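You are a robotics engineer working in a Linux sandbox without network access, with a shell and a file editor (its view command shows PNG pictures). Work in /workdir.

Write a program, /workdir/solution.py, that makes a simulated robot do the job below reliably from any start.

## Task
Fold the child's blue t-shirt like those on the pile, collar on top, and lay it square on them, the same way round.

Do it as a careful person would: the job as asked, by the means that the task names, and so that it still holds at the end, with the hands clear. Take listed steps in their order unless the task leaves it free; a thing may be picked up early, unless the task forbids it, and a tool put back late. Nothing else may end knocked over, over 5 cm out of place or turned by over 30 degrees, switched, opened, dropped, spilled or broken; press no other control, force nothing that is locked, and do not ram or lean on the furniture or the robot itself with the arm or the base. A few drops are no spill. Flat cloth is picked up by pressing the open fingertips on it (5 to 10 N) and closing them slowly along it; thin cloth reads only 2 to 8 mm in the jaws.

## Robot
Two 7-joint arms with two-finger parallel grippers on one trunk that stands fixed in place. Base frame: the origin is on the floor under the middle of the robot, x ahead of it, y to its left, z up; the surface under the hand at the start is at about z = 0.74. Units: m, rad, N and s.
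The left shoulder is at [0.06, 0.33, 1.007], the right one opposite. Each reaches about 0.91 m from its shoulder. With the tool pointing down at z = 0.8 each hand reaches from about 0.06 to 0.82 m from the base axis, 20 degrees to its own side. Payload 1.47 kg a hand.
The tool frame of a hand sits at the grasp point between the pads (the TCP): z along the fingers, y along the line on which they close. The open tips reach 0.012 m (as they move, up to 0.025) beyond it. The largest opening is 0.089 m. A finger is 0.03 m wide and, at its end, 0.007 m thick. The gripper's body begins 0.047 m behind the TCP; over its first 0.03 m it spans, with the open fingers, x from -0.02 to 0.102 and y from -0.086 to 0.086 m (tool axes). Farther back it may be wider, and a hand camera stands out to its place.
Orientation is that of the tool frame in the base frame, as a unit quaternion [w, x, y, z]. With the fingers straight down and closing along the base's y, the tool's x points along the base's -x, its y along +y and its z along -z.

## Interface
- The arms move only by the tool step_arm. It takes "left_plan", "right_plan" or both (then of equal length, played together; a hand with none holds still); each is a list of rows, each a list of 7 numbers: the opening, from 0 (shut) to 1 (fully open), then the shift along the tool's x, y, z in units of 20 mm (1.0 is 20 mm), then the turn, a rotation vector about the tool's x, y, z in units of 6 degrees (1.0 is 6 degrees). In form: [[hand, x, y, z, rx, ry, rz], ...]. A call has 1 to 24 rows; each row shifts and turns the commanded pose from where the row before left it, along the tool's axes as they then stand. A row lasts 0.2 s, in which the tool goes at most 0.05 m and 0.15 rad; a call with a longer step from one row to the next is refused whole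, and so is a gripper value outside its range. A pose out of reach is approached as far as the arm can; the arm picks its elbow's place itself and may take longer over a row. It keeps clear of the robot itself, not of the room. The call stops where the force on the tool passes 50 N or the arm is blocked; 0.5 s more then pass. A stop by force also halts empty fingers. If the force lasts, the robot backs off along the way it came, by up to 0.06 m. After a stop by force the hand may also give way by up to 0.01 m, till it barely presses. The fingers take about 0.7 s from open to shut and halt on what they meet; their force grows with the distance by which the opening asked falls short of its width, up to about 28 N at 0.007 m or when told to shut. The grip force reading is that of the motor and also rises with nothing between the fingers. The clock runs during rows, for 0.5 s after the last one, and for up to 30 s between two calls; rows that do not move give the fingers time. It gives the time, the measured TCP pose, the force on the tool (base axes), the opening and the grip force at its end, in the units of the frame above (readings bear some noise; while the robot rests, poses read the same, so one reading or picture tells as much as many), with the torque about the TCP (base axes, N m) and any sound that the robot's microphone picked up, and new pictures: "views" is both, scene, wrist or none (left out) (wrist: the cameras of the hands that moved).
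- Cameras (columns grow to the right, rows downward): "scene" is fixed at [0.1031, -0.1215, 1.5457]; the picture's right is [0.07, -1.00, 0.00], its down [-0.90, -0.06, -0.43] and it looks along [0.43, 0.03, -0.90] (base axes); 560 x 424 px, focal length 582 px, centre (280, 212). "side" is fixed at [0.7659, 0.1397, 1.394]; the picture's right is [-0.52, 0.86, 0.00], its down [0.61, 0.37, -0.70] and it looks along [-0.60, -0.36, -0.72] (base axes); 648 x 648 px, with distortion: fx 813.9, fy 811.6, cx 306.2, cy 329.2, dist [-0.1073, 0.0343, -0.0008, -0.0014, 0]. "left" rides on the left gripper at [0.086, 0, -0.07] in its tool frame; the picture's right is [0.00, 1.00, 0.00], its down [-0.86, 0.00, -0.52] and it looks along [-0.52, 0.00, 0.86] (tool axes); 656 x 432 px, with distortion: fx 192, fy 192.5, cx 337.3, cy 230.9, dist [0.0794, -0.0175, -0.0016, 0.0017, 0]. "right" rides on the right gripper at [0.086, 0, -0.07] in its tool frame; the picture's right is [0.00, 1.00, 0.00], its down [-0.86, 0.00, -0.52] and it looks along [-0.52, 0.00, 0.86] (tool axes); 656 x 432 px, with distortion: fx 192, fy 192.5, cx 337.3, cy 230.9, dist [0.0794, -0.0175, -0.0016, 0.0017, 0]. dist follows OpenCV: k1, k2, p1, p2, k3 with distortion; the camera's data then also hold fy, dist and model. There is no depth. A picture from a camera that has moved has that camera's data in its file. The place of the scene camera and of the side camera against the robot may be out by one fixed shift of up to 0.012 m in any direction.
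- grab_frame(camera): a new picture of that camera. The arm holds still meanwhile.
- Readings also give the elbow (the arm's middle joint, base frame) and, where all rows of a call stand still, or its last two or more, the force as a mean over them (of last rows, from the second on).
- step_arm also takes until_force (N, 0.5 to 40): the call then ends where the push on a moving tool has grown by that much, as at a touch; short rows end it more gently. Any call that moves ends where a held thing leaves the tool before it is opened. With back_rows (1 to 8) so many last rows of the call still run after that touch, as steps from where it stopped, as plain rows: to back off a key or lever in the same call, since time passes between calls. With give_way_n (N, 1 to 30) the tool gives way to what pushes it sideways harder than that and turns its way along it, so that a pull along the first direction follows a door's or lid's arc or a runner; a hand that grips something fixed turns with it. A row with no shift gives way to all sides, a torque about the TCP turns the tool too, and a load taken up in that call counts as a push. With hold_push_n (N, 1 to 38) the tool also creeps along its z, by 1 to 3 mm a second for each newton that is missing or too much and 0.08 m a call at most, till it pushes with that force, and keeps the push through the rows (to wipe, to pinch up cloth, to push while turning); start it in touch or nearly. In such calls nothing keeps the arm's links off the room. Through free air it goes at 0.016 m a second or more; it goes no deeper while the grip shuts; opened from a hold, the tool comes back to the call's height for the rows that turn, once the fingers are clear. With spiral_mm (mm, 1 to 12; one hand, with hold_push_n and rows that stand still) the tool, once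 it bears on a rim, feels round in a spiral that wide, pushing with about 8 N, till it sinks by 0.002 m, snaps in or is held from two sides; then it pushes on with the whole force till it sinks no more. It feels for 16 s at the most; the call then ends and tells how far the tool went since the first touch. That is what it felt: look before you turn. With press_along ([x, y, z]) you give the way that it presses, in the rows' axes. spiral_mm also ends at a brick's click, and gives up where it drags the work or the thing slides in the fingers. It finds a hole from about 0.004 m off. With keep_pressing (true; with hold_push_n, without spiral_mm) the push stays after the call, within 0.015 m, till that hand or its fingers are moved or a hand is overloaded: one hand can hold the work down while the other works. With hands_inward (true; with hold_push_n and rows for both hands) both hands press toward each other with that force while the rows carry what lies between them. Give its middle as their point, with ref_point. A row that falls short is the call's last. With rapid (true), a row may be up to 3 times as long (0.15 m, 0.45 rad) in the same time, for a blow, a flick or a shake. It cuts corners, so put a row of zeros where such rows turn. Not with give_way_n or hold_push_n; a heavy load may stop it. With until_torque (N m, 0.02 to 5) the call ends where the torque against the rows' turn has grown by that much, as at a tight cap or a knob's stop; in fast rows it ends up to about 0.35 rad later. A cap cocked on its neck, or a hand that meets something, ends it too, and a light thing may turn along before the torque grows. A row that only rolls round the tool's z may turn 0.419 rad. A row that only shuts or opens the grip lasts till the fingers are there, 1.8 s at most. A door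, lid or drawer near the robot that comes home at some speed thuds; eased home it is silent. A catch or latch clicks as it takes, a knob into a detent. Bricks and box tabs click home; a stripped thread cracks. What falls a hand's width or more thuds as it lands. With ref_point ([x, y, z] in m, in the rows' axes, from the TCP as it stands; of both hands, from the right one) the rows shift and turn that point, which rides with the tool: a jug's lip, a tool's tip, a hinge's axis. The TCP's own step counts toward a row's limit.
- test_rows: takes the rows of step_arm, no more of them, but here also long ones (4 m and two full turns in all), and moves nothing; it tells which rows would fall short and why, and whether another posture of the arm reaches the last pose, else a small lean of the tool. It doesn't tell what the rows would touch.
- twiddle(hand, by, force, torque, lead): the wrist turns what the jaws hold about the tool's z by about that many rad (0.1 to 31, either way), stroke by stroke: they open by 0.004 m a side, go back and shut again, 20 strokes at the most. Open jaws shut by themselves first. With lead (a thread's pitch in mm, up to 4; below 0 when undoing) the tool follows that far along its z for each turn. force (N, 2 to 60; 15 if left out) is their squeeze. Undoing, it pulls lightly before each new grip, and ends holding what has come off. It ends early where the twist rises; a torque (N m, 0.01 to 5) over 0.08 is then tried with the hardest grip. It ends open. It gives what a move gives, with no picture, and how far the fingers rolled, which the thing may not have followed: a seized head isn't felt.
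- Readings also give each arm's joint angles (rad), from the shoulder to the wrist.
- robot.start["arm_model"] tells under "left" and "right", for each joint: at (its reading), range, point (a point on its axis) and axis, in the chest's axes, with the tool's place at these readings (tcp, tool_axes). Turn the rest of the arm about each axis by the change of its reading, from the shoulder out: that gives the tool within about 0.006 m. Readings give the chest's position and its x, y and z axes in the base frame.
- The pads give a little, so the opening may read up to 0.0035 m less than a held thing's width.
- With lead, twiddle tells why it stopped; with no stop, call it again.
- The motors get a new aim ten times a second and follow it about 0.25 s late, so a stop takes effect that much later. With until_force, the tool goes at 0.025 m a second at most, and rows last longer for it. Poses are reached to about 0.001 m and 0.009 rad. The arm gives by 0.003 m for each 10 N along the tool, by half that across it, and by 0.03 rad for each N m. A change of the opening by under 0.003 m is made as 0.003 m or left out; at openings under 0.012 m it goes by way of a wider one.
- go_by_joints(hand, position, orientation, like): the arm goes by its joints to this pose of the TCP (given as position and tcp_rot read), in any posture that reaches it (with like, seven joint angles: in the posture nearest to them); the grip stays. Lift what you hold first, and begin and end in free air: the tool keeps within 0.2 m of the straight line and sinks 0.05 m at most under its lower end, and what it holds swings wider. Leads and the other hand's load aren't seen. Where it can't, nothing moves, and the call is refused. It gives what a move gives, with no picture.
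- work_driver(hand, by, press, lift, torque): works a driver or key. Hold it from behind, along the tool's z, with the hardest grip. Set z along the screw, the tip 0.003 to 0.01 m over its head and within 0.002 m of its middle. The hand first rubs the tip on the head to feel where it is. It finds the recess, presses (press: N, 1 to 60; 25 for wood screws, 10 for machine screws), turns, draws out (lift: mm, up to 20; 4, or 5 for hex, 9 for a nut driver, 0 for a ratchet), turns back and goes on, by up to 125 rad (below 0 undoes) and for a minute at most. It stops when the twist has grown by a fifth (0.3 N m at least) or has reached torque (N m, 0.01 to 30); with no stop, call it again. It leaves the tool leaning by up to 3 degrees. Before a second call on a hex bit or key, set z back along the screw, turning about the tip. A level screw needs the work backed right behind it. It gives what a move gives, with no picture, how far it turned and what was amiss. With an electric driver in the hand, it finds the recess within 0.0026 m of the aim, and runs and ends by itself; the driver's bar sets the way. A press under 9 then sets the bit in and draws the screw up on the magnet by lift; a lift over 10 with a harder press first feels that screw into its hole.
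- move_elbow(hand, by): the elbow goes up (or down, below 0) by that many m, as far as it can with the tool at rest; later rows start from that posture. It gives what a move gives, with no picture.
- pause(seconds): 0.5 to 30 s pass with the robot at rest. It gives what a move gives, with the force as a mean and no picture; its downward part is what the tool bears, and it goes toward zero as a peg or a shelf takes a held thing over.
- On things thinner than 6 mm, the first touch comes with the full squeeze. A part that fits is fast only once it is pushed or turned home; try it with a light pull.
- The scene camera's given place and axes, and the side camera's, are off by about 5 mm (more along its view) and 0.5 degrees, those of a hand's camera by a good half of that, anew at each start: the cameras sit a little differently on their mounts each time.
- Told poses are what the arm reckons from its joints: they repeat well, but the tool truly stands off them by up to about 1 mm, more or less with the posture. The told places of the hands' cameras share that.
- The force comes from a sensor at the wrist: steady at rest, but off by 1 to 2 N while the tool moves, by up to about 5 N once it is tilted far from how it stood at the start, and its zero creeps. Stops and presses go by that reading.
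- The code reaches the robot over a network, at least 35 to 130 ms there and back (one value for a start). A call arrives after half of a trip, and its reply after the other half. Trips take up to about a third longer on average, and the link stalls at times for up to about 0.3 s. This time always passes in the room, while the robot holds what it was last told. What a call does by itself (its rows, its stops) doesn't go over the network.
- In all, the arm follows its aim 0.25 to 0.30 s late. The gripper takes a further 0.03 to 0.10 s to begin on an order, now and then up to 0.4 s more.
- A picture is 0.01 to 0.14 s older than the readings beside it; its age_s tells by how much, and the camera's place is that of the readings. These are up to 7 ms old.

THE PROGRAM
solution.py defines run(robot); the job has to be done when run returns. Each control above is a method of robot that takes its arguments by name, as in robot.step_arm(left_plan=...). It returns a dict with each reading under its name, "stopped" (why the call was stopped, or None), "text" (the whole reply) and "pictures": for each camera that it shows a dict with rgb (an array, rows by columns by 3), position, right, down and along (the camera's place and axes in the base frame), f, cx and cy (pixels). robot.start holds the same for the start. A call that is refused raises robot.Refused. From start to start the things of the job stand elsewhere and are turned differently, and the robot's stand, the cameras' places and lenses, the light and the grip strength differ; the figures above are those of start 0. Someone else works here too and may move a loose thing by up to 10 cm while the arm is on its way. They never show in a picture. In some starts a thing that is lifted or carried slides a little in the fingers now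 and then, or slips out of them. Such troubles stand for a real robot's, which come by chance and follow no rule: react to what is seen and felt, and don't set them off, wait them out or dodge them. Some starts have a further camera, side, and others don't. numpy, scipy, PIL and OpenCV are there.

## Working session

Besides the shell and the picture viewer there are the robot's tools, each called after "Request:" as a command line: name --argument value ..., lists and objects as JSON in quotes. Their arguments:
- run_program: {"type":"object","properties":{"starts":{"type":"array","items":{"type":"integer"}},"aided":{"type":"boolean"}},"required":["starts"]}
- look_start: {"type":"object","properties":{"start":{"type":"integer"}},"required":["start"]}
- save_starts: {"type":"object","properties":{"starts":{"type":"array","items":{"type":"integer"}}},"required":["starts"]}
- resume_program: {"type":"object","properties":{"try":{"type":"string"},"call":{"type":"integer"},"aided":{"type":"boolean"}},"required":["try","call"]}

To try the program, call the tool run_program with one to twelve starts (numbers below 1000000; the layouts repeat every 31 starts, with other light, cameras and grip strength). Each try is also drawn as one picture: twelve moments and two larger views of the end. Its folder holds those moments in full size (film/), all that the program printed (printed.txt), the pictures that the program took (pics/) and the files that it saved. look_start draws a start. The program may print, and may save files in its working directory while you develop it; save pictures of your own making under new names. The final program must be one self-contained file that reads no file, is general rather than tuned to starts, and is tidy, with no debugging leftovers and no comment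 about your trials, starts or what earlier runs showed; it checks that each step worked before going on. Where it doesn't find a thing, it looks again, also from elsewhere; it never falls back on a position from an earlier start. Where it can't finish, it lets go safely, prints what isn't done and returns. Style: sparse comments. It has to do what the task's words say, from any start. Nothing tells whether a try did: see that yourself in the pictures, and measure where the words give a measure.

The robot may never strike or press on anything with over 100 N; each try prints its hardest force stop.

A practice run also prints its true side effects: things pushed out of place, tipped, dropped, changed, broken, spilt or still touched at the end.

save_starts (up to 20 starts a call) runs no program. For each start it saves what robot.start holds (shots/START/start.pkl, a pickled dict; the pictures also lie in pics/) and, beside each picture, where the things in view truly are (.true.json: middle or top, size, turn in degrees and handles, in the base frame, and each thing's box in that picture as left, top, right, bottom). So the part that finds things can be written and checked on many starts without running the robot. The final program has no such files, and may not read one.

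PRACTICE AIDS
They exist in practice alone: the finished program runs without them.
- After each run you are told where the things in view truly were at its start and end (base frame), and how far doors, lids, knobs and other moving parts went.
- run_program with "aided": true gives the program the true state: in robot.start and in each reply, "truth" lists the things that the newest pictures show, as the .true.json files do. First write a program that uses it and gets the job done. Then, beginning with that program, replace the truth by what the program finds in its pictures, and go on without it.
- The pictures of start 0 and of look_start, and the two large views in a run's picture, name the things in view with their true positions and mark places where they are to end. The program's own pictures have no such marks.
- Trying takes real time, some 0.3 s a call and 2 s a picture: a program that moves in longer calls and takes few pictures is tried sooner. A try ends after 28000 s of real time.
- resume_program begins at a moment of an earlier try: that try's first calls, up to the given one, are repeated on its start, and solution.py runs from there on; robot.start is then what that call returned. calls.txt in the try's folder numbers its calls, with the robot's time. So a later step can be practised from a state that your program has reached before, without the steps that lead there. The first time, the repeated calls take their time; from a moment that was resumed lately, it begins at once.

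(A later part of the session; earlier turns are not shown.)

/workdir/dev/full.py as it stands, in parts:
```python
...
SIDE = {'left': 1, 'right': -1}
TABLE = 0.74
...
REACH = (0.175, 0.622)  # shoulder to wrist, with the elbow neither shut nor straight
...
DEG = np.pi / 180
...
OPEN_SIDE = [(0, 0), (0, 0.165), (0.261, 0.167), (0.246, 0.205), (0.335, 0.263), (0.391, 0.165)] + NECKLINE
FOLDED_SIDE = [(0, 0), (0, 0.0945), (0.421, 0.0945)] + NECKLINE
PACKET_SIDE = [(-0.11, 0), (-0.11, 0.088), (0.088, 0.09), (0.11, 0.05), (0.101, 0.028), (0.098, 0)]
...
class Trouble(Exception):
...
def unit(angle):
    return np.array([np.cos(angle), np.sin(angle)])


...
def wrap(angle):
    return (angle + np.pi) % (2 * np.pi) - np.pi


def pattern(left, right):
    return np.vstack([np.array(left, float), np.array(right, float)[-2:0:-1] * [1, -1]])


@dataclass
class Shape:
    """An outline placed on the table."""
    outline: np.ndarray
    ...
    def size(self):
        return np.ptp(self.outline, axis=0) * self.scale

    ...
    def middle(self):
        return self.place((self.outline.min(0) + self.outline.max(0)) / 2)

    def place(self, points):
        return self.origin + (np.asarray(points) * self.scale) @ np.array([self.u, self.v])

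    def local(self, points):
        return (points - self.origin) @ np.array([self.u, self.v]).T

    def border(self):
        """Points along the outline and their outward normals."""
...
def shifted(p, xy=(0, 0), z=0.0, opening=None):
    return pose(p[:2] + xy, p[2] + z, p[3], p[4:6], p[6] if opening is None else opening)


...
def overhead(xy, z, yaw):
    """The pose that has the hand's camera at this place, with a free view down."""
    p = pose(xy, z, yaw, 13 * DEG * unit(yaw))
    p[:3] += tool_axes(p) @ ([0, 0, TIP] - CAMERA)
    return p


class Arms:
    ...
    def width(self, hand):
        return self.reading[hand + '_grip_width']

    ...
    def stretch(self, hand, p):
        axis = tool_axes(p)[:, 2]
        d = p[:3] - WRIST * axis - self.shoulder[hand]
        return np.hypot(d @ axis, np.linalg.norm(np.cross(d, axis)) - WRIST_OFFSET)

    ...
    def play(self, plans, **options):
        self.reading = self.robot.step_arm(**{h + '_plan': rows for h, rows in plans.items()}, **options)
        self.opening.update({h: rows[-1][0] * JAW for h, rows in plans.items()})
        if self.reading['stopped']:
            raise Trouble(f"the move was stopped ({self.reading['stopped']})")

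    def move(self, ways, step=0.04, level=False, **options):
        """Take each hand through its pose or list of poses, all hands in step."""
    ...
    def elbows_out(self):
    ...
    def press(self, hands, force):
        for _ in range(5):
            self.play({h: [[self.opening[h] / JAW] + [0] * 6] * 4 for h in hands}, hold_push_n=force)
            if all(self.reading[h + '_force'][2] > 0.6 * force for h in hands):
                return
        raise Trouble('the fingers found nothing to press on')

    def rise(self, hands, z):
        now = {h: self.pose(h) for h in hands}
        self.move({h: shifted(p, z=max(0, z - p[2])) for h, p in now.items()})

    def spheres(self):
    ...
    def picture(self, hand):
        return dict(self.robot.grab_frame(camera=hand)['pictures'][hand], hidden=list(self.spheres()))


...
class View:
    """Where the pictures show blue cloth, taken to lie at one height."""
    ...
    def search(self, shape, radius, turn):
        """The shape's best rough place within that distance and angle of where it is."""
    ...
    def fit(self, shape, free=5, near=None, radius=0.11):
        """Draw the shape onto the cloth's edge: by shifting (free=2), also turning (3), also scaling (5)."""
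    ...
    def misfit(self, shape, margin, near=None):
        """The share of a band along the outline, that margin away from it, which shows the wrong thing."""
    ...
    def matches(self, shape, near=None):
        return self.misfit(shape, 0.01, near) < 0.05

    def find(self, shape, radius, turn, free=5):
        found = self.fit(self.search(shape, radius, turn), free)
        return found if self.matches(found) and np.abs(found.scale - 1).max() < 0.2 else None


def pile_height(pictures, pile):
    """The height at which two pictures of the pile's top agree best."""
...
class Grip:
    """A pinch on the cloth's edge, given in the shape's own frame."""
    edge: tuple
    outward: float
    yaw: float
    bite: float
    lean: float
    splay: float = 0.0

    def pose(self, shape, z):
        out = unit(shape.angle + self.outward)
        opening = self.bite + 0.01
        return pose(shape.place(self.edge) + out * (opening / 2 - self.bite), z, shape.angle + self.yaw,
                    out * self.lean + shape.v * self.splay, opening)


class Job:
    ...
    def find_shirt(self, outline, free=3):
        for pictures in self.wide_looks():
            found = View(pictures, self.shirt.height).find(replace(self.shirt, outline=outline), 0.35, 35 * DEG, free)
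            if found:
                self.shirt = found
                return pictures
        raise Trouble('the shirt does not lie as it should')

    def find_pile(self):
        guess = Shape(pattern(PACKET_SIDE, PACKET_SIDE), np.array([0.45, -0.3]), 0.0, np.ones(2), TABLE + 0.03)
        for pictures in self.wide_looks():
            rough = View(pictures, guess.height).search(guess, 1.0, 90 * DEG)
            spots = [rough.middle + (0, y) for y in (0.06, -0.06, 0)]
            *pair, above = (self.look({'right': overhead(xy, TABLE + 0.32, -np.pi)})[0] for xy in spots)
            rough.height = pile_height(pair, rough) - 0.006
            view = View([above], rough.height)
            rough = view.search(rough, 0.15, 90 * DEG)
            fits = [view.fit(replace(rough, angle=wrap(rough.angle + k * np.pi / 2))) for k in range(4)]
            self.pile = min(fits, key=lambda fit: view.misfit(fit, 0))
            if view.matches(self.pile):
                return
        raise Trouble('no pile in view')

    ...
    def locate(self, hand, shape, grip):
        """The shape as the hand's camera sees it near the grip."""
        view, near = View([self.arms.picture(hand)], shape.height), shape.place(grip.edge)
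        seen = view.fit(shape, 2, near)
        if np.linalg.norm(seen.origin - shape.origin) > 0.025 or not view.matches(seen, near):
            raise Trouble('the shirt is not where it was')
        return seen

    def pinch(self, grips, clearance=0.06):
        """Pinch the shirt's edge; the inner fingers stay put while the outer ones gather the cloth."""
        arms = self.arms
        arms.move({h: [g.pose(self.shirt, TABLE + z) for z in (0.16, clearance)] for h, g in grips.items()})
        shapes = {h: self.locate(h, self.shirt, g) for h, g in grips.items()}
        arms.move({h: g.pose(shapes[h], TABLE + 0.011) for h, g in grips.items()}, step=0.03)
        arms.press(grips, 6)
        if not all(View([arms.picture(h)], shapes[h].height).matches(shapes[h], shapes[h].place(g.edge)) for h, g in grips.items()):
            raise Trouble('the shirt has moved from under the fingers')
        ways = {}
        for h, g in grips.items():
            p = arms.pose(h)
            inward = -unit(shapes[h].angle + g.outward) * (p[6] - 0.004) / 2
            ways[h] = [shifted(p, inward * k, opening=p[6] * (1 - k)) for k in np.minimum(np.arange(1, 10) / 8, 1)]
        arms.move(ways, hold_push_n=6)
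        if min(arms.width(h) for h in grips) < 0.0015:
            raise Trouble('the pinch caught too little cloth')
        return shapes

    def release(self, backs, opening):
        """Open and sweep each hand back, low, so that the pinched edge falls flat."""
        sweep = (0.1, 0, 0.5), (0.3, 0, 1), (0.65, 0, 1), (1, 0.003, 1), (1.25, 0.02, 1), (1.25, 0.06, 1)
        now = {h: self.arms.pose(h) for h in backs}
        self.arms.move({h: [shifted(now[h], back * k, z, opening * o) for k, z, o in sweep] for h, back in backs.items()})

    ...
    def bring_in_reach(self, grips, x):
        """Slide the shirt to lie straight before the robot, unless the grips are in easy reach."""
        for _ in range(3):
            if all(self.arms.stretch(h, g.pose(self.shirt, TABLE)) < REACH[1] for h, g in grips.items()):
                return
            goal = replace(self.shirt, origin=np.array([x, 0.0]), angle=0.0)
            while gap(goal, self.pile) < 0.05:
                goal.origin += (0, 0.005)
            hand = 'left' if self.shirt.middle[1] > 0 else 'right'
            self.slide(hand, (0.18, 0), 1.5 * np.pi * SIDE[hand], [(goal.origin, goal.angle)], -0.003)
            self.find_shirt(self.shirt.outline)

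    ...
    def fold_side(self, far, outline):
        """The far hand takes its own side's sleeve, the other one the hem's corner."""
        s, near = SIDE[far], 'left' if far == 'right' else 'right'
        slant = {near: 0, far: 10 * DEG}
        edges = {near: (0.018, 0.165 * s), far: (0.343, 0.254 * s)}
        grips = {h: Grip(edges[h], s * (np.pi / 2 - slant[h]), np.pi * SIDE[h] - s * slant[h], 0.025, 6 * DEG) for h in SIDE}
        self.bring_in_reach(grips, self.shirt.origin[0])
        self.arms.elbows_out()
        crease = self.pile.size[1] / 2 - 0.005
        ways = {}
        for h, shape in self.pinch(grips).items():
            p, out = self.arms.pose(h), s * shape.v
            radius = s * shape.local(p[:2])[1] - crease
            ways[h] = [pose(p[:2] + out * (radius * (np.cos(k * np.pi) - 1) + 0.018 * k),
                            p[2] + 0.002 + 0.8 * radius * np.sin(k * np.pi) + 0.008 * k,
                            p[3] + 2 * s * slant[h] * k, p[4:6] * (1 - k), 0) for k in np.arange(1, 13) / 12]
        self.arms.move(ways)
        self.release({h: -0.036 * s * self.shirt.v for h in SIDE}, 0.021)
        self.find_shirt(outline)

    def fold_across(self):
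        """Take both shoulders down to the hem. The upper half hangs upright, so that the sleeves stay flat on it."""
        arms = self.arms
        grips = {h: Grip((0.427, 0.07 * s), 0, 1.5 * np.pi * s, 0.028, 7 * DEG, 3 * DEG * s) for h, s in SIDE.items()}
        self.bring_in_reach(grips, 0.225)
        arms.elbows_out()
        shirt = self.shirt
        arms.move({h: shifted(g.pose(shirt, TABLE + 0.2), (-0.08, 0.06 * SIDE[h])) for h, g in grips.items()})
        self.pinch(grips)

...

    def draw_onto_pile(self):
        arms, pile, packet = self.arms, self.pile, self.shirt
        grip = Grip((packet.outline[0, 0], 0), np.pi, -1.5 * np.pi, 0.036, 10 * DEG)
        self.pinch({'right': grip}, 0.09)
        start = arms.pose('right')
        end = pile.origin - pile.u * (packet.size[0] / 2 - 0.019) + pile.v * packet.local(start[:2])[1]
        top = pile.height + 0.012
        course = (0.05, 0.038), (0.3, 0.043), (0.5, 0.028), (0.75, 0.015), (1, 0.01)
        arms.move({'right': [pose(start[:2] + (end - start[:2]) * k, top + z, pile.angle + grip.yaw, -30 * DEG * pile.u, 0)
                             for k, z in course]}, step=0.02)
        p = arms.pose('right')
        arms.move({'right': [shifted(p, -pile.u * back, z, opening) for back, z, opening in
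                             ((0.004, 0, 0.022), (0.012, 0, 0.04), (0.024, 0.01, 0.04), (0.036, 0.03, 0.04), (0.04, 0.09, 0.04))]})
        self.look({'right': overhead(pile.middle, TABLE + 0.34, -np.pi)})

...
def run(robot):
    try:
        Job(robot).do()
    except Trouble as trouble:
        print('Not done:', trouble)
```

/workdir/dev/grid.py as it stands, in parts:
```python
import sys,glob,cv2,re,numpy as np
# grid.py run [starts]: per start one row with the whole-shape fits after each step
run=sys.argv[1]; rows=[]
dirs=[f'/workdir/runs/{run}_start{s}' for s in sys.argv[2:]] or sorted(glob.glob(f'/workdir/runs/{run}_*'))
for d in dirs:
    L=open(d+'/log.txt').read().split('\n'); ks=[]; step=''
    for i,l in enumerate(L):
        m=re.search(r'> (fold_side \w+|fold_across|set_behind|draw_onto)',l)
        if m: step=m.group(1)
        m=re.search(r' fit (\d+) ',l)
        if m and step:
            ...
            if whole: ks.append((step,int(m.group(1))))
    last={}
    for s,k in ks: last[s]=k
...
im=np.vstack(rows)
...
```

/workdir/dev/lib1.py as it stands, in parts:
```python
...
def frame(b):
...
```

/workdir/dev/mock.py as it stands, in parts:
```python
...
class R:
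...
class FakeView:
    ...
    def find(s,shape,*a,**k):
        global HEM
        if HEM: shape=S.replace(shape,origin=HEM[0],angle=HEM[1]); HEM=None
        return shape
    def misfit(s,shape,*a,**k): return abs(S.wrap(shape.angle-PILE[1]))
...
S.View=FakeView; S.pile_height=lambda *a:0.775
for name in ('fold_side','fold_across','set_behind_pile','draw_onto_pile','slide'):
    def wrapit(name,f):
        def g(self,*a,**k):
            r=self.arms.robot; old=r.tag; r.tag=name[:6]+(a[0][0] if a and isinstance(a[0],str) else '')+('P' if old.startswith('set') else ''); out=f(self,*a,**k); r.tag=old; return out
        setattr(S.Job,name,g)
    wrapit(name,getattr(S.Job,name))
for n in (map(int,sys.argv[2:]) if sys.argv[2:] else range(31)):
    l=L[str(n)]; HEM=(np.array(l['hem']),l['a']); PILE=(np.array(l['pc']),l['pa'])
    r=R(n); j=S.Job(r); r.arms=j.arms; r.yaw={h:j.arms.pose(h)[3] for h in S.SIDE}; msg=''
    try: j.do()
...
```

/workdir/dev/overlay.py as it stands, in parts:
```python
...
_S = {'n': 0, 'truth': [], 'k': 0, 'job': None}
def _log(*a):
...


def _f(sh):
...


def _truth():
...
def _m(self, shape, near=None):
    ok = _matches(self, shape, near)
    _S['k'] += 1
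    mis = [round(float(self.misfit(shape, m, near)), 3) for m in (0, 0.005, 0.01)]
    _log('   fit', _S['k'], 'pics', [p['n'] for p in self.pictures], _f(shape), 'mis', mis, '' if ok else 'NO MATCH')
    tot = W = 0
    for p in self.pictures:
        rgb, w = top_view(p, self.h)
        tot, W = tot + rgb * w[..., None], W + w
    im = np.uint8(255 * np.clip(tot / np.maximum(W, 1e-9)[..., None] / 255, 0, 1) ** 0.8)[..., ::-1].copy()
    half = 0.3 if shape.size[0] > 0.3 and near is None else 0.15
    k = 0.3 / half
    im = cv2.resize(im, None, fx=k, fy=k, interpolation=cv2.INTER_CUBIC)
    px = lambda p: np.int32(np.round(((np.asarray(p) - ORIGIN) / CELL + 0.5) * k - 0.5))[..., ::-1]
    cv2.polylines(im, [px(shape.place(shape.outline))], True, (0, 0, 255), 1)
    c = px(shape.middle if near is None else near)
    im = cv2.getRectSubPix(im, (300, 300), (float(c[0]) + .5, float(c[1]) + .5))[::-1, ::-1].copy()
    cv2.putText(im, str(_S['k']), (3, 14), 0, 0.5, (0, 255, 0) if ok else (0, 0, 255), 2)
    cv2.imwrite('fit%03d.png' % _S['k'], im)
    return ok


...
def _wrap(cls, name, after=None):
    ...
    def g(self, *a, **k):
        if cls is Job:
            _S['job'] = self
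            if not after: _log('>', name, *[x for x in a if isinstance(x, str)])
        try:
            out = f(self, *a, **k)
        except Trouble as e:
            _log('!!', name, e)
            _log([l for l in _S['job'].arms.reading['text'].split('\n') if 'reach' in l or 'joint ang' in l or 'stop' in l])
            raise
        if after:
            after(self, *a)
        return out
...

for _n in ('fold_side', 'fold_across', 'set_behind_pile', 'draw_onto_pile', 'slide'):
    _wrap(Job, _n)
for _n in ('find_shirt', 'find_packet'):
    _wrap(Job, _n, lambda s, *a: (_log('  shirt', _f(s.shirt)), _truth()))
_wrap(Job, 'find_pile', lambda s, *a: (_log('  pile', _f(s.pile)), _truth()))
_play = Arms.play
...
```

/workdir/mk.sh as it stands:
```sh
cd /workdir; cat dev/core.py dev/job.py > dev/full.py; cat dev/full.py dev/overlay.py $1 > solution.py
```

View /workdir/out/g.png

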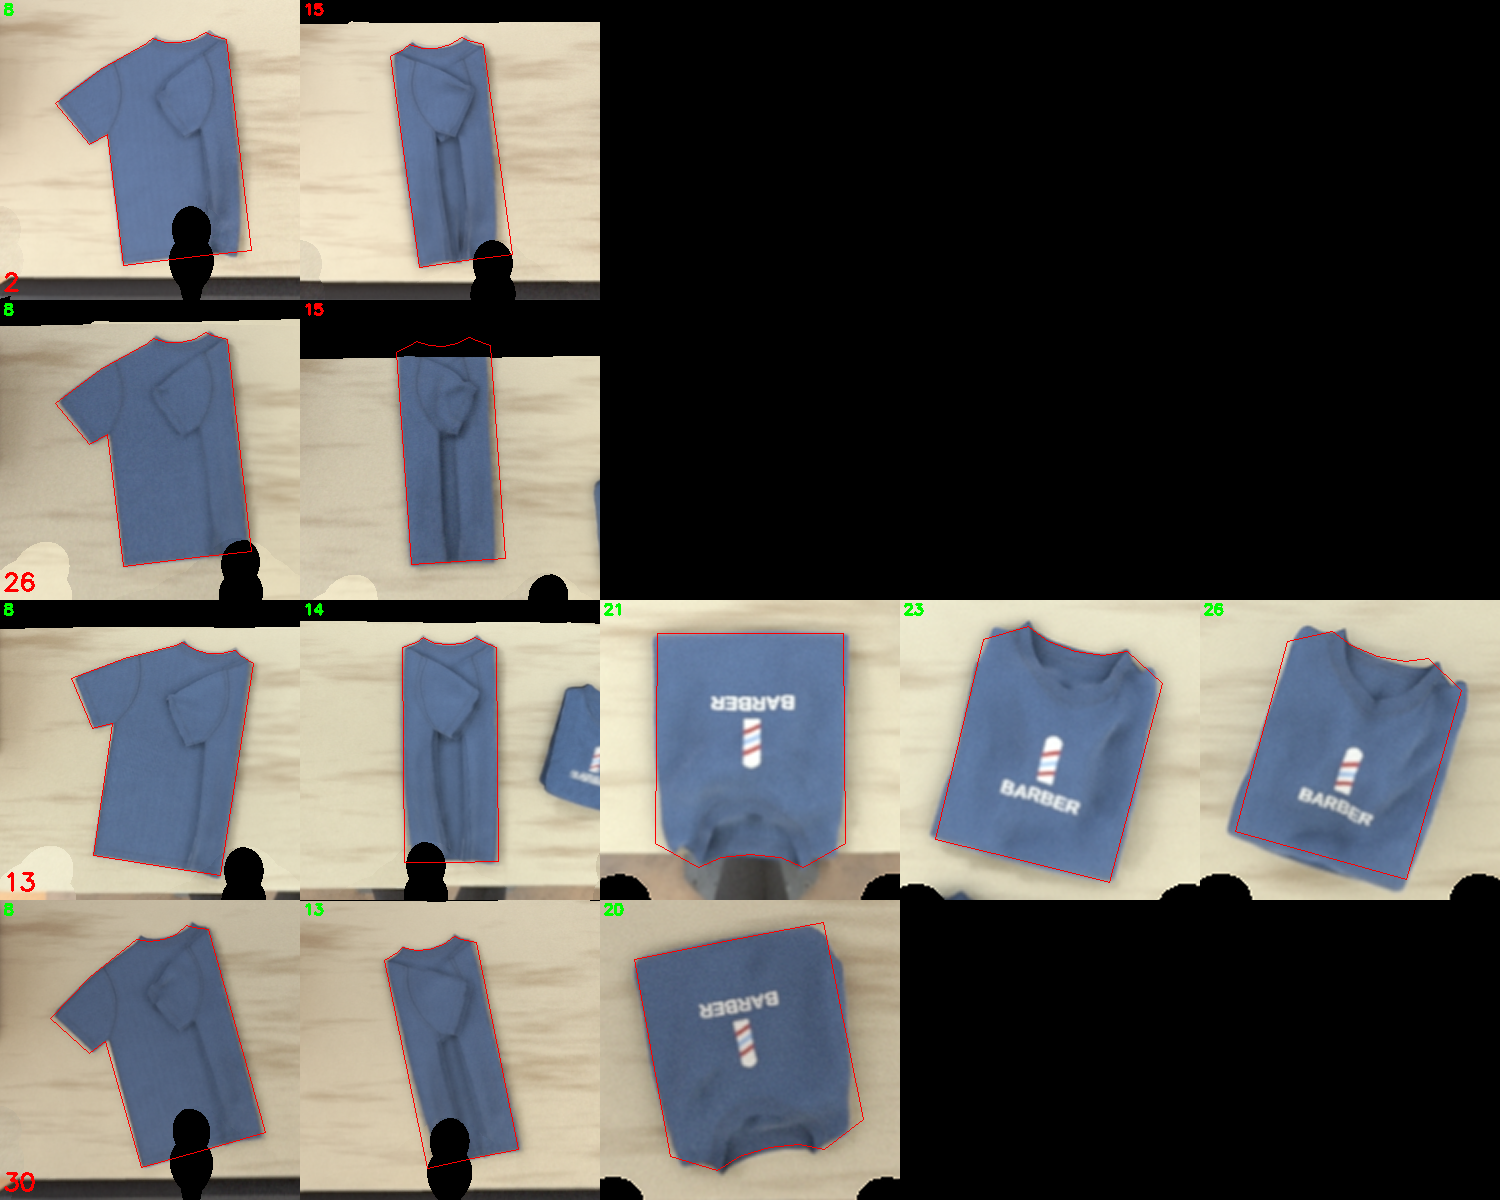

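```bash
cd /workdir && cp dev/job.py dev/job_v1.py && cp dev/core.py dev/core_v1.py && python - <<'EOF'
import re
s=open('dev/core.py').read()
s=s.replace('''        if self.reading['stopped']:
            raise Trouble(f"the move was stopped ({self.reading['stopped']})")
''','''        if self.reading['stopped']:
            raise Trouble(f"the move was stopped ({self.reading['stopped']})")
''')
s=s.replace('''    def rise(self, hands, z):
        now = {h: self.pose(h) for h in hands}
        self.move({h: shifted(p, z=max(0, z - p[2])) for h, p in now.items()})
''','''    def rise(self, z):
        """Lift both hands to that height at least. The robot may stop once as cloth comes off the open fingers."""
        for tries_left in 2, 1, 0:
            low = {h: shifted(p, z=z - p[2]) for h in SIDE if (p := self.pose(h))[2] < z - 0.02}
            try:
                return self.move(low) if low else None
            except Trouble:
                if not tries_left:
                    raise
''')
open('dev/core.py','w').write(s)
EOF
cat > dev/job.py <<'EOF'


# ---------------------------------------------------------------- the job

@dataclass
class Grip:
    """A pinch on the cloth's edge, given in the shape's own frame."""
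    edge: tuple
    outward: float
    yaw: float
    bite: float
    lean: float
    splay: float = 0.0

    def pose(self, shape, z):
        out = unit(shape.angle + self.outward)
        opening = self.bite + 0.01
        return pose(shape.place(self.edge) + out * (opening / 2 - self.bite), z, shape.angle + self.yaw,
                    out * self.lean + shape.v * self.splay, opening)


def gap(a, b):
    return cKDTree(a.border()[0]).query(b.border()[0])[0].min()


class Job:
    def __init__(self, robot):
        self.arms = Arms(robot)
        self.shirt = Shape(OPEN, np.array([0.28, 0.0]), 0.0, np.ones(2), TABLE + 0.002)
        self.pile = self.packet = None
        self.deeper = 0.0

    # looking

    def look(self, ways):
        self.arms.rise(TABLE + 0.16)
        self.arms.move(ways)
        return [self.arms.picture(hand) for hand in ways]

    def parked(self, hand):
        return pose((0.42, 0.3 * SIDE[hand]), TABLE + 0.26, np.pi * SIDE[hand])

    def wide_looks(self):
        for x, y in (0, 0), (0.06, 0.1), (-0.06, -0.12):
            y += np.clip(self.shirt.middle[1], -0.05, 0.05)
            yield self.look({h: overhead((0.53 + x, y + 0.19 * s), TABLE + 0.44, np.pi * s) for h, s in SIDE.items()})

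    def find_shirt(self, *outlines):
        """Find the shirt in whichever of these outlines it has."""
        for pictures in self.wide_looks():
            view = View(pictures, self.shirt.height)
            for outline in outlines:
                found = view.find(replace(self.shirt, outline=outline), 0.35, 35 * DEG, 5 if outline is OPEN else 3)
                if found:
                    self.shirt = found
                    return outline
        raise Trouble('the shirt does not lie as it should')

    def find_pile(self):
        guess = Shape(PACKET, np.array([0.45, -0.3]), 0.0, np.ones(2), TABLE + 0.03)
        for pictures in self.wide_looks():
            rough = View(pictures, guess.height).search(guess, 1.0, 90 * DEG)
            spots = [rough.middle + (0, y) for y in (0.06, -0.06, 0)]
            *pair, above = (self.look({'right': overhead(xy, TABLE + 0.32, -np.pi)})[0] for xy in spots)
            rough.height = pile_height(pair, rough) - 0.006
            view = View([above], rough.height)
            rough = view.search(rough, 0.15, 90 * DEG)
            fits = [view.fit(replace(rough, angle=wrap(rough.angle + k * np.pi / 2))) for k in range(4)]
            self.pile = min(fits, key=lambda fit: view.misfit(fit, 0))
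            if view.matches(self.pile):
                return True
        raise Trouble('no pile in view')

    def look_down_on(self, shape, free):
        for offset in (0, 0), (-0.04, 0.08), (-0.08, -0.05):
            pictures = self.look({'right': overhead(shape.middle + offset, TABLE + 0.32, -np.pi)})
            found = View(pictures, shape.height).find(shape, 0.15, 25 * DEG, free)
            if found:
                return found
        raise Trouble('a folded shirt does not lie as it should')

    # handling

    def locate(self, hand, shape, grip):
        """The shape as the hand's camera sees it near the grip."""
        view, near = View([self.arms.picture(hand)], shape.height), shape.place(grip.edge)
        seen = view.fit(shape, 2, near)
        if np.linalg.norm(seen.origin - shape.origin) > 0.025 or not view.matches(seen, near):
            raise Trouble('the shirt is not where it was')
        return seen

    def pinch(self, shape, grips, clearance=0.06):
        """Pinch the shirt's edge; the inner fingers stay put while the outer ones gather the cloth."""
        arms = self.arms
        arms.move({h: [g.pose(shape, TABLE + z) for z in (0.16, clearance)] for h, g in grips.items()})
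        shapes = {h: self.locate(h, shape, g) for h, g in grips.items()}
        arms.move({h: g.pose(shapes[h], TABLE + 0.011) for h, g in grips.items()}, step=0.03)
        arms.press(grips, 6)
        if not all(View([arms.picture(h)], shape.height).matches(shapes[h], shapes[h].place(g.edge)) for h, g in grips.items()):
            raise Trouble('the shirt has moved from under the fingers')
        ways = {}
        for h, g in grips.items():
            p = arms.pose(h)
            inward = -unit(shape.angle + g.outward) * (p[6] - 0.004) / 2
            ways[h] = [shifted(p, inward * k, opening=p[6] * (1 - k)) for k in np.minimum(np.arange(1, 10) / 8, 1)]
        arms.move(ways, hold_push_n=6)
        self.check_hold(grips, 0.002)
        return shapes

    def check_hold(self, hands, thickness=0.0008):
        if min(self.arms.width(h) for h in hands) < thickness:
            self.deeper = min(self.deeper + 0.004, 0.012)
            raise Trouble('a pinch holds too little cloth')

    def release(self, backs, opening):
        """Open and sweep each hand back, low, so that the pinched edge falls flat."""
        sweep = (0.1, 0, 0.5), (0.3, 0, 1), (0.65, 0, 1), (1, 0.003, 1), (1.25, 0.02, 1), (1.25, 0.06, 1)
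        now = {h: self.arms.pose(h) for h in backs}
        self.arms.move({h: [shifted(now[h], back * k, z, opening * o) for k, z, o in sweep] for h, back in backs.items()})
        self.deeper = 0.0

    def let_go(self):
        now = {h: self.arms.pose(h) for h in SIDE}
        with suppress(Trouble):
            self.arms.move({h: [shifted(p, opening=max(p[6], 0.04))] * 3 for h, p in now.items()})
        self.arms.rise(TABLE + 0.16)

    def slide(self, hand, shape, spot, yaw, route, clearance):
        """Press on a spot of the shape and take it through the route's origins and angles."""
        arms = self.arms

        def on(placed, z):
            return pose(placed.place(spot), z, placed.angle + yaw)

        other = 'left' if hand == 'right' else 'right'
        arms.move({hand: on(shape, TABLE + 0.16), other: self.parked(other)}, level=True)
        arms.move({hand: on(shape, TABLE + clearance)}, level=True)
        arms.press([hand], 7)
        z = arms.pose(hand)[2]
        shapes = [replace(shape, origin=origin, angle=angle) for origin, angle in route]
        arms.move({hand: [on(placed, z) for placed in shapes]}, step=0.025, level=True, hold_push_n=7)
        return shapes[-1]

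    def bring_in_reach(self, grips, x):
        """Slide the shirt to lie straight before the robot, unless the grips are in easy reach."""
        for _ in range(3):
            if all(self.arms.stretch(h, g.pose(self.shirt, TABLE)) < REACH[1] for h, g in grips.items()):
                break
            goal = replace(self.shirt, origin=np.array([x, 0.0]), angle=0.0)
            while gap(goal, self.pile) < 0.05:
                goal.origin += (0, 0.005)
            hand = 'left' if self.shirt.middle[1] > 0 else 'right'
            self.shirt = self.slide(hand, self.shirt, (0.18, 0), 1.5 * np.pi * SIDE[hand], [(goal.origin, goal.angle)], -0.003)
            self.find_shirt(self.shirt.outline)
        self.arms.elbows_out()

    # steps

    def fold_side(self, far):
        """The far hand takes its own side's sleeve, the other one the hem's corner."""
        s, near = SIDE[far], 'left' if far == 'right' else 'right'
        slant = {near: 0, far: 10 * DEG}
        edges = {near: (0.018, 0.165 * s), far: (0.343, 0.254 * s)}
        bites = {near: 0.026 + self.deeper, far: 0.029 + self.deeper}
        grips = {h: Grip(edges[h], s * (np.pi / 2 - slant[h]), np.pi * SIDE[h] - s * slant[h], bites[h], 6 * DEG) for h in SIDE}
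        self.bring_in_reach(grips, self.shirt.origin[0])
        ways = {}
        for h, shape in self.pinch(self.shirt, grips).items():
            p, out = self.arms.pose(h), s * shape.v
            radius = s * shape.local(p[:2])[1] - self.pile.size[1] / 2 - (0.004 if h == near else 0)
            ways[h] = [pose(p[:2] + out * (radius * (np.cos(k * np.pi) - 1) + 0.018 * k),
                            p[2] + 0.002 + 0.8 * radius * np.sin(k * np.pi) + 0.008 * k,
                            p[3] + 2 * s * slant[h] * k, p[4:6] * (1 - k), 0) for k in np.arange(1, 13) / 12]
        self.arms.move({h: way[:2] for h, way in ways.items()})
        self.check_hold(SIDE)
        self.arms.move({h: way[2:] for h, way in ways.items()})
        self.release({h: -(bites[h] + 0.011) * s * self.shirt.v for h in SIDE}, 0.021)

    def fold_across(self):
        """Take both shoulders down to the hem. The upper half hangs upright, so that the sleeves stay flat on it."""
        arms, bite = self.arms, 0.036 + self.deeper
        grips = {h: Grip((0.427, 0.07 * s), 0, 1.5 * np.pi * s, bite, 7 * DEG, 3 * DEG * s) for h, s in SIDE.items()}
        self.bring_in_reach(grips, 0.225)
        shirt = self.shirt
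        arms.move({h: shifted(g.pose(shirt, TABLE + 0.2), (-0.08, 0.06 * SIDE[h])) for h, g in grips.items()})
        self.pinch(shirt, grips)

        # Draw the strip straight, and far enough from the table's edge for the collar to come down on the table.
        draw = max(0.03, 0.30 - shirt.origin[0]) * shirt.u
        drawn = {h: shifted(arms.pose(h), draw + 0.003 * s * shirt.v, 0.015) for h, s in SIDE.items()}
        arms.move({h: [shifted(arms.pose(h), z=0.015), p] for h, p in drawn.items()})
        self.check_hold(SIDE, 0.002)
        shirt = replace(shirt, origin=shirt.origin + draw)
        crease = 0.402 - self.pile.size[0]

        def arch(shape, h, k):
            u, v = shape.local(drawn[h][:2])
            c, s = np.cos(k * np.pi), abs(np.sin(k * np.pi))
            return pose(shape.origin + (crease + (u - crease) * c * abs(c) ** 0.7 + 0.028 * k) * shape.u + v * shape.v,
                        drawn[h][2] + 0.93 * (u - crease) * s ** 1.7 - 0.003 * k, shape.angle + grips[h].yaw,
                        shape.v * grips[h].splay + shape.u * (7 - 17 * k) * DEG, 0)

        arms.move({h: [arch(shirt, h, k / 14) for k in range(1, 8)] for h in SIDE}, step=0.045)
        view = View([arms.picture(h) for h in SIDE], shirt.height + 0.004)
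        hem = view.fit(shirt, 3, shirt.origin - 0.03 * shirt.u, 0.15)
        if view.matches(hem, hem.origin):
            along = np.mean([p[:2] for p in drawn.values()], axis=0) - hem.origin
            shirt = replace(hem, angle=np.arctan2(along[1], along[0]))
        arms.move({h: [arch(shirt, h, k / 14) for k in range(8, 15)] for h in SIDE}, step=0.045)
        self.packet = Shape(PACKET, shirt.place((0.075, 0)), shirt.angle + np.pi, self.pile.scale, TABLE + 0.015)
        self.release({h: -(bite + 0.007) * shirt.u for h in SIDE}, 0.027)
        arms.rise(TABLE + 0.16)
        arms.move({'left': shifted(arms.pose('left'), (0.05, 0.2), 0.1)})
        arms.move({'left': self.parked('left')})

    def set_behind_pile(self):
        """Turn the packet like the pile and slide it round to the pile's collar end; tell whether it lay there."""
        pile, packet = self.pile, self.packet
        behind = (pile.size[0] + packet.size[0]) / 2 + 0.05
        u, v = pile.local(packet.middle)
        turn = (packet.angle - pile.angle + np.pi / 2) % (2 * np.pi) - np.pi / 2
        if abs(u - behind) < 0.025 and abs(v) < 0.018 and abs(turn) < 6 * DEG:
            return True
        route = [(np.clip(u, 0.17, behind), 0.27), (behind + 0.005, 0.19)] if v > 0.2 else []
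        route = [(pile.origin + a * pile.u + b * pile.v, pile.angle) for a, b in route + [(behind, 0)]]
        self.packet = self.slide('right', replace(packet, angle=pile.angle + turn), (-0.025, 0), -np.pi, route, 0.01)
        return False

    def lift_onto_pile(self):
        """Raise the packet by its fold and lay it down from the collar end, so that it hardly rubs on the pile."""
        arms, pile, packet = self.arms, self.pile, self.packet
        grip = Grip((packet.outline[0, 0], 0), np.pi, -1.5 * np.pi, 0.036 + self.deeper, 10 * DEG)
        packet = self.pinch(packet, {'right': grip}, 0.09)['right']
        u, v = packet.local(arms.pose('right')[:2])
        end = pile.origin + (u - 0.006) * pile.u + v * pile.v
        course = (0.25, 0.06, 20), (0.19, 0.11, 20), (0.13, 0.13, 20), (0.085, 0.115, 25), (0.046, 0.08, 30), (0.017, 0.04, 30), (0, 0.014, 30)
        arms.move({'right': [pose(end + u * pile.u, pile.height + 0.014 + z, pile.angle + grip.yaw, -lean * DEG * pile.u, 0)
                             for u, z, lean in course]}, step=0.025)
        p = arms.pose('right')
        arms.move({'right': [shifted(p, -pile.u * back, z, opening) for back, z, opening in
                             ((0.004, 0, 0.022), (0.012, 0, 0.04), (0.024, 0.01, 0.04), (0.036, 0.03, 0.04), (0.04, 0.09, 0.04))]})
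        self.look({'right': overhead(pile.middle, TABLE + 0.34, -np.pi)})

    def fold(self):
        """Look how far the shirt is folded and make the next fold; tell whether all are made."""
        if self.packet:
            return True
        outline = self.find_shirt(STRIP, HALF, OPEN)
        if outline is STRIP:
            self.fold_across()
        else:
            self.fold_side('right' if outline is OPEN else 'left')
        return False

    def stack(self):
        self.pile = self.look_down_on(self.pile, 3)
        self.packet = self.look_down_on(self.packet, 5)
        if not self.set_behind_pile():
            return False
        self.lift_onto_pile()
        return True

    def do(self):
        for step in self.find_pile, self.fold, self.stack:
            for _ in range(8):
                try:
                    if step():
                        break
                except Trouble as trouble:
                    print('Looking again:', trouble)
                    self.let_go()
            else:
                raise Trouble(step.__name__)


def run(robot):
    try:
        Job(robot).do()
    except Trouble as trouble:
        print('Not done:', trouble)
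EOF
python - <<'EOF'
s=open('/workdir/dev/core.py').read()
s=s.replace('''    return np.vstack([np.array(left, float), np.array(right, float)[-2:0:-1] * [1, -1]])
''','''    return np.vstack([np.array(left, float), np.array(right, float)[-2:0:-1] * [1, -1]])


OPEN, HALF, STRIP = pattern(OPEN_SIDE, OPEN_SIDE), pattern(OPEN_SIDE, FOLDED_SIDE), pattern(FOLDED_SIDE, FOLDED_SIDE)
PACKET = pattern(PACKET_SIDE, PACKET_SIDE)
''')
s=s.replace('FOLDED_SIDE = [(0, 0), (0, 0.0945), (0.421, 0.0945)]','FOLDED_SIDE = [(0, 0), (0, 0.093), (0.421, 0.093)]')
open('/workdir/dev/core.py','w').write(s)
s=open('/workdir/dev/overlay.py').read()
s=s.replace("'set_behind_pile', 'draw_onto_pile', 'slide')","'set_behind_pile', 'lift_onto_pile', 'slide', 'let_go')")
s=s.replace('''for _n in ('find_shirt', 'find_packet'):
    _wrap(Job, _n, lambda s, *a: (_log('  shirt', _f(s.shirt)), _truth()))
''','''_wrap(Job, 'find_shirt', lambda s, o, *a: (_log('  shirt', _f(s.shirt)), _truth()))
_wrap(Job, 'look_down_on', lambda s, o, sh, *a: (_log('  pile' if sh is s.pile else '  packet', _f(o)), _truth()))
''')
s=s.replace("after(self, *a)","after(self, out, *a)")
s=s.replace("draw_onto_pile","lift_onto_pile")
s=s.replace("""    _log('   fit', _S['k']""","""    if not ok and mis[2] > 0.3 and near is None and shape.size[0] > 0.3:
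        return ok
    _log('   fit', _S['k']""")
open('/workdir/dev/overlay.py','w').write(s)
s=open('/workdir/dev/mock.py').read()
s=s.replace("draw_onto_pile","lift_onto_pile")
s=s.replace('''        global HEM
''','''        global HEM
        if len(shape.outline)!=len(S.PACKET) and shape.outline is not STAGE[0]: return None
''')
s=s.replace("r.tag=old; return out","""r.tag=old
            if name=='fold_side': STAGE.pop(0)
            return out""")
s=s.replace("    r=R(n); j=S.Job(r)","    STAGE=[S.OPEN,S.HALF,S.STRIP]; r=R(n); j=S.Job(r)")
open('/workdir/dev/mock.py','w').write(s)
s=open('/workdir/dev/grid.py').read()
s=s.replace("draw_onto","lift_onto")
open('/workdir/dev/grid.py','w').write(s)
EOF
sh mk.sh && python dev/mock.py dev/full.py 2>&1 | cut -c1-200
```

```text
0 t128 j7 2.5 lean fold_sr:6 fold_sl:6 slider:0 fold_a:10 sliderP:0 lift_o:17 gap :22 fold_a:31 
1 t111 j7 2.5 lean fold_sr:6 fold_sl:6 fold_a:10 sliderP:0 lift_o:30 gap :32 fold_a:31 
2 t122 j7 2.5 lean fold_sr:6 fold_sl:6 slidel:0 fold_a:10 sliderP:0 lift_o:30 gap :21 fold_a:31 
3 t124 j7 2.5 lean fold_sr:6 fold_sl:6 slidel:0 fold_a:10 sliderP:0 lift_o:18 gap :8 fold_a:31 
4 t115 j7 2.6 lean fold_sr:6 fold_sl:6 fold_a:10 sliderP:0 lift_o:26 gap :35 fold_a:31 
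5 t113 j7 2.6 lean fold_sr:6 fold_sl:6 fold_a:10 sliderP:0 lift_o:28 gap :32 fold_a:31 
6 t124 j7 2.5 lean fold_sr:6 fold_sl:6 slidel:0 fold_a:10 sliderP:0 lift_o:24 gap :23 fold_a:31 
7 t115 j7 2.9 lean fold_sr:6 fold_sl:6 fold_a:10 sliderP:0 lift_o:18 gap :15 fold_a:27 sliderP:21 
8 t125 j7 2.5 lean fold_sr:6 fold_sl:6 slidel:0 fold_a:10 sliderP:0 lift_o:17 gap :31 fold_a:31 
9 t125 j7 2.5 lean fold_sr:9 fold_sl:6 slidel:0 fold_a:10 sliderP:0 lift_o:20 gap :16 fold_a:31 
10 t115 j7 2.9 lean fold_sr:6 fold_sl:6 fold_a:10 sliderP:1 lift_o:22 gap :14 fold_a:28 sliderP:35 
11 t124 j7 2.5 lean fold_sr:6 fold_sl:6 slidel:0 fold_a:10 sliderP:0 lift_o:17 gap :14 fold_a:31 
12 t124 j7 2.5 lean fold_sr:6 fold_sl:6 slidel:0 fold_a:10 sliderP:0 lift_o:30 gap :36 fold_a:31 
13 t137 j7 2.5 lean fold_sr:23 slidel:0 fold_sl:6 slider:0 fold_a:10 sliderP:20 lift_o:30 gap :34 fold_a:31 
14 t126 j7 2.5 lean fold_sr:6 fold_sl:6 slidel:0 fold_a:10 sliderP:0 lift_o:17 gap :15 fold_a:31 
15 t125 j7 2.5 lean fold_sr:10 fold_sl:6 slidel:0 fold_a:10 sliderP:0 lift_o:19 gap :22 fold_a:31 
16 t113 j7 2.8 lean fold_sr:6 fold_sl:6 fold_a:10 sliderP:0 lift_o:24 gap :24 fold_a:26 sliderP:25 
17 t125 j7 2.5 lean fold_sr:10 fold_sl:6 slidel:0 fold_a:10 sliderP:0 lift_o:17 gap :12 fold_a:31 
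18 t126 j7 2.5 lean fold_sr:6 fold_sl:6 slidel:0 fold_a:10 sliderP:0 lift_o:17 gap :8 fold_a:31 
19 t126 j7 2.5 lean fold_sr:6 fold_sl:6 slidel:0 fold_a:10 sliderP:0 lift_o:17 gap :10 fold_a:31 
20 t113 j7 2.5 lean fold_sr:6 fold_sl:6 fold_a:10 sliderP:0 lift_o:22 gap :36 fold_a:31 
21 t123 j7 2.5 lean fold_sr:8 slidel:0 fold_sl:6 fold_a:10 sliderP:0 lift_o:19 gap :37 fold_a:31 
22 t122 j7 2.5 lean fold_sr:13 fold_sl:6 slidel:0 fold_a:10 sliderP:0 lift_o:30 gap :16 fold_a:31 
23 t123 j7 2.5 lean fold_sr:6 fold_sl:6 slidel:0 fold_a:10 sliderP:0 lift_o:20 gap :35 fold_a:31 
24 t123 j7 2.5 lean fold_sr:6 fold_sl:6 slidel:0 fold_a:10 sliderP:0 lift_o:30 gap :17 fold_a:31 
25 t129 j7 2.5 lean fold_sr:6 fold_sl:16 slider:0 fold_a:10 sliderP:0 lift_o:25 gap :32 fold_a:31 
26 t124 j7 2.5 lean fold_sr:25 fold_sl:6 slidel:0 fold_a:10 sliderP:0 lift_o:17 gap :11 fold_a:31 
27 t126 j7 2.5 lean fold_sr:18 fold_sl:6 slidel:0 fold_a:10 sliderP:3 lift_o:26 gap :10 fold_a:31 
28 t113 j7 2.6 lean fold_sr:6 fold_sl:6 fold_a:10 sliderP:0 lift_o:23 gap :35 fold_a:28 
29 t125 j7 2.5 lean fold_sr:16 fold_sl:6 slidel:0 fold_a:10 sliderP:0 lift_o:20 gap :18 fold_a:31 
30 t128 j7 2.5 lean fold_sr:6 fold_sl:6 slidel:0 fold_a:10 sliderP:0 lift_o:20 gap :0 fold_a:31 
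```

```bash
cd /workdir && sed -i "s/for name in ('fold_side',/for name in ('find_pile','find_shirt','look_down_on','fold_side',/" dev/mock.py && python dev/mock.py dev/full.py 30 3 18 19 27 7 2>&1 | cut -c1-250
```

```text
30 t128 j7 2.5 lean fold_sr:6 fold_sl:6 slidel:0 find_s:0 fold_a:10 sliderP:0 look_d:0 lift_o:20 gap find_s:0 fold_a:31 
3 t124 j7 2.5 lean fold_sr:6 fold_sl:6 slidel:0 find_s:0 fold_a:10 sliderP:0 look_d:0 lift_o:18 gap find_s:8 fold_a:31 
18 t126 j7 2.5 lean fold_sr:6 fold_sl:6 slidel:0 find_s:0 fold_a:10 sliderP:0 look_d:0 lift_o:17 gap find_s:8 fold_a:31 
19 t126 j7 2.5 lean fold_sr:6 fold_sl:6 slidel:0 find_s:0 fold_a:10 sliderP:0 look_d:0 lift_o:17 gap find_s:10 fold_a:31 
27 t126 j7 2.5 lean fold_sr:18 fold_sl:6 slidel:0 find_s:0 fold_a:10 sliderP:3 look_d:0 lift_o:26 gap find_s:10 fold_a:31 
7 t115 j7 2.9 lean fold_sr:6 fold_sl:6 fold_a:10 sliderP:0 look_d:0 lift_o:18 gap find_s:15 fold_a:27 sliderP:21 
```

```bash
cd /workdir && python - <<'EOF'
s=open('dev/job.py').read()
s=s.replace('''    def look(self, ways):
        self.arms.rise(TABLE + 0.16)
        self.arms.move(ways)
        return [self.arms.picture(hand) for hand in ways]
''','''    def look(self, spots):
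        """Pictures from these poses. The hands go sideways first, so that they pass each other widely."""
        self.arms.rise(TABLE + 0.16)
        now = {h: self.arms.pose(h) for h in spots}
        self.arms.move({h: [now[h] + (p - now[h]) * [0.1, 0.7, 0.4, 0.4, 0.4, 0.4, 1], p] for h, p in spots.items()})
        return [self.arms.picture(hand) for hand in spots]
''')
open('dev/job.py','w').write(s)
EOF
sh mk.sh && python dev/mock.py dev/full.py 2>&1 | sed 's/lean.*gap/gap/' | cut -c1-120
```

```text
0 t131 j7 2.5 gap fold_a:31 
1 t115 j7 2.5 gap fold_a:31 
2 t126 j7 2.5 gap fold_a:31 
3 t126 j7 2.5 gap fold_a:31 
4 t117 j7 2.6 gap fold_a:31 
5 t116 j7 2.6 gap fold_a:31 
6 t127 j7 2.5 gap fold_a:31 
7 t119 j7 2.9 gap fold_a:27 sliderP:21 
8 t128 j7 2.5 gap fold_a:31 
9 t128 j7 2.5 gap fold_a:31 
10 t119 j7 2.9 gap fold_a:28 sliderP:35 
11 t127 j7 2.5 gap fold_a:31 
12 t127 j7 2.5 gap fold_a:31 
13 t140 j7 2.5 gap fold_a:31 
14 t129 j7 2.5 gap fold_a:31 
15 t128 j7 2.5 gap fold_a:31 
16 t116 j7 2.8 gap fold_a:26 sliderP:25 
17 t128 j7 2.5 gap fold_a:31 
18 t129 j7 2.5 gap fold_a:31 
19 t129 j7 2.5 gap fold_a:31 
20 t115 j7 2.5 gap fold_a:31 
21 t126 j7 2.5 gap fold_a:31 
22 t125 j7 2.5 gap fold_a:31 
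23 t126 j7 2.5 gap fold_a:31 
24 t127 j7 2.5 gap fold_a:31 
25 t132 j7 2.5 gap fold_a:31 
26 t127 j7 2.5 gap fold_a:31 
27 t129 j7 2.5 gap fold_a:31 
28 t116 j7 2.6 gap fold_a:28 
29 t127 j7 2.5 gap fold_a:31 
30 t131 j7 2.5 gap fold_a:31 
```

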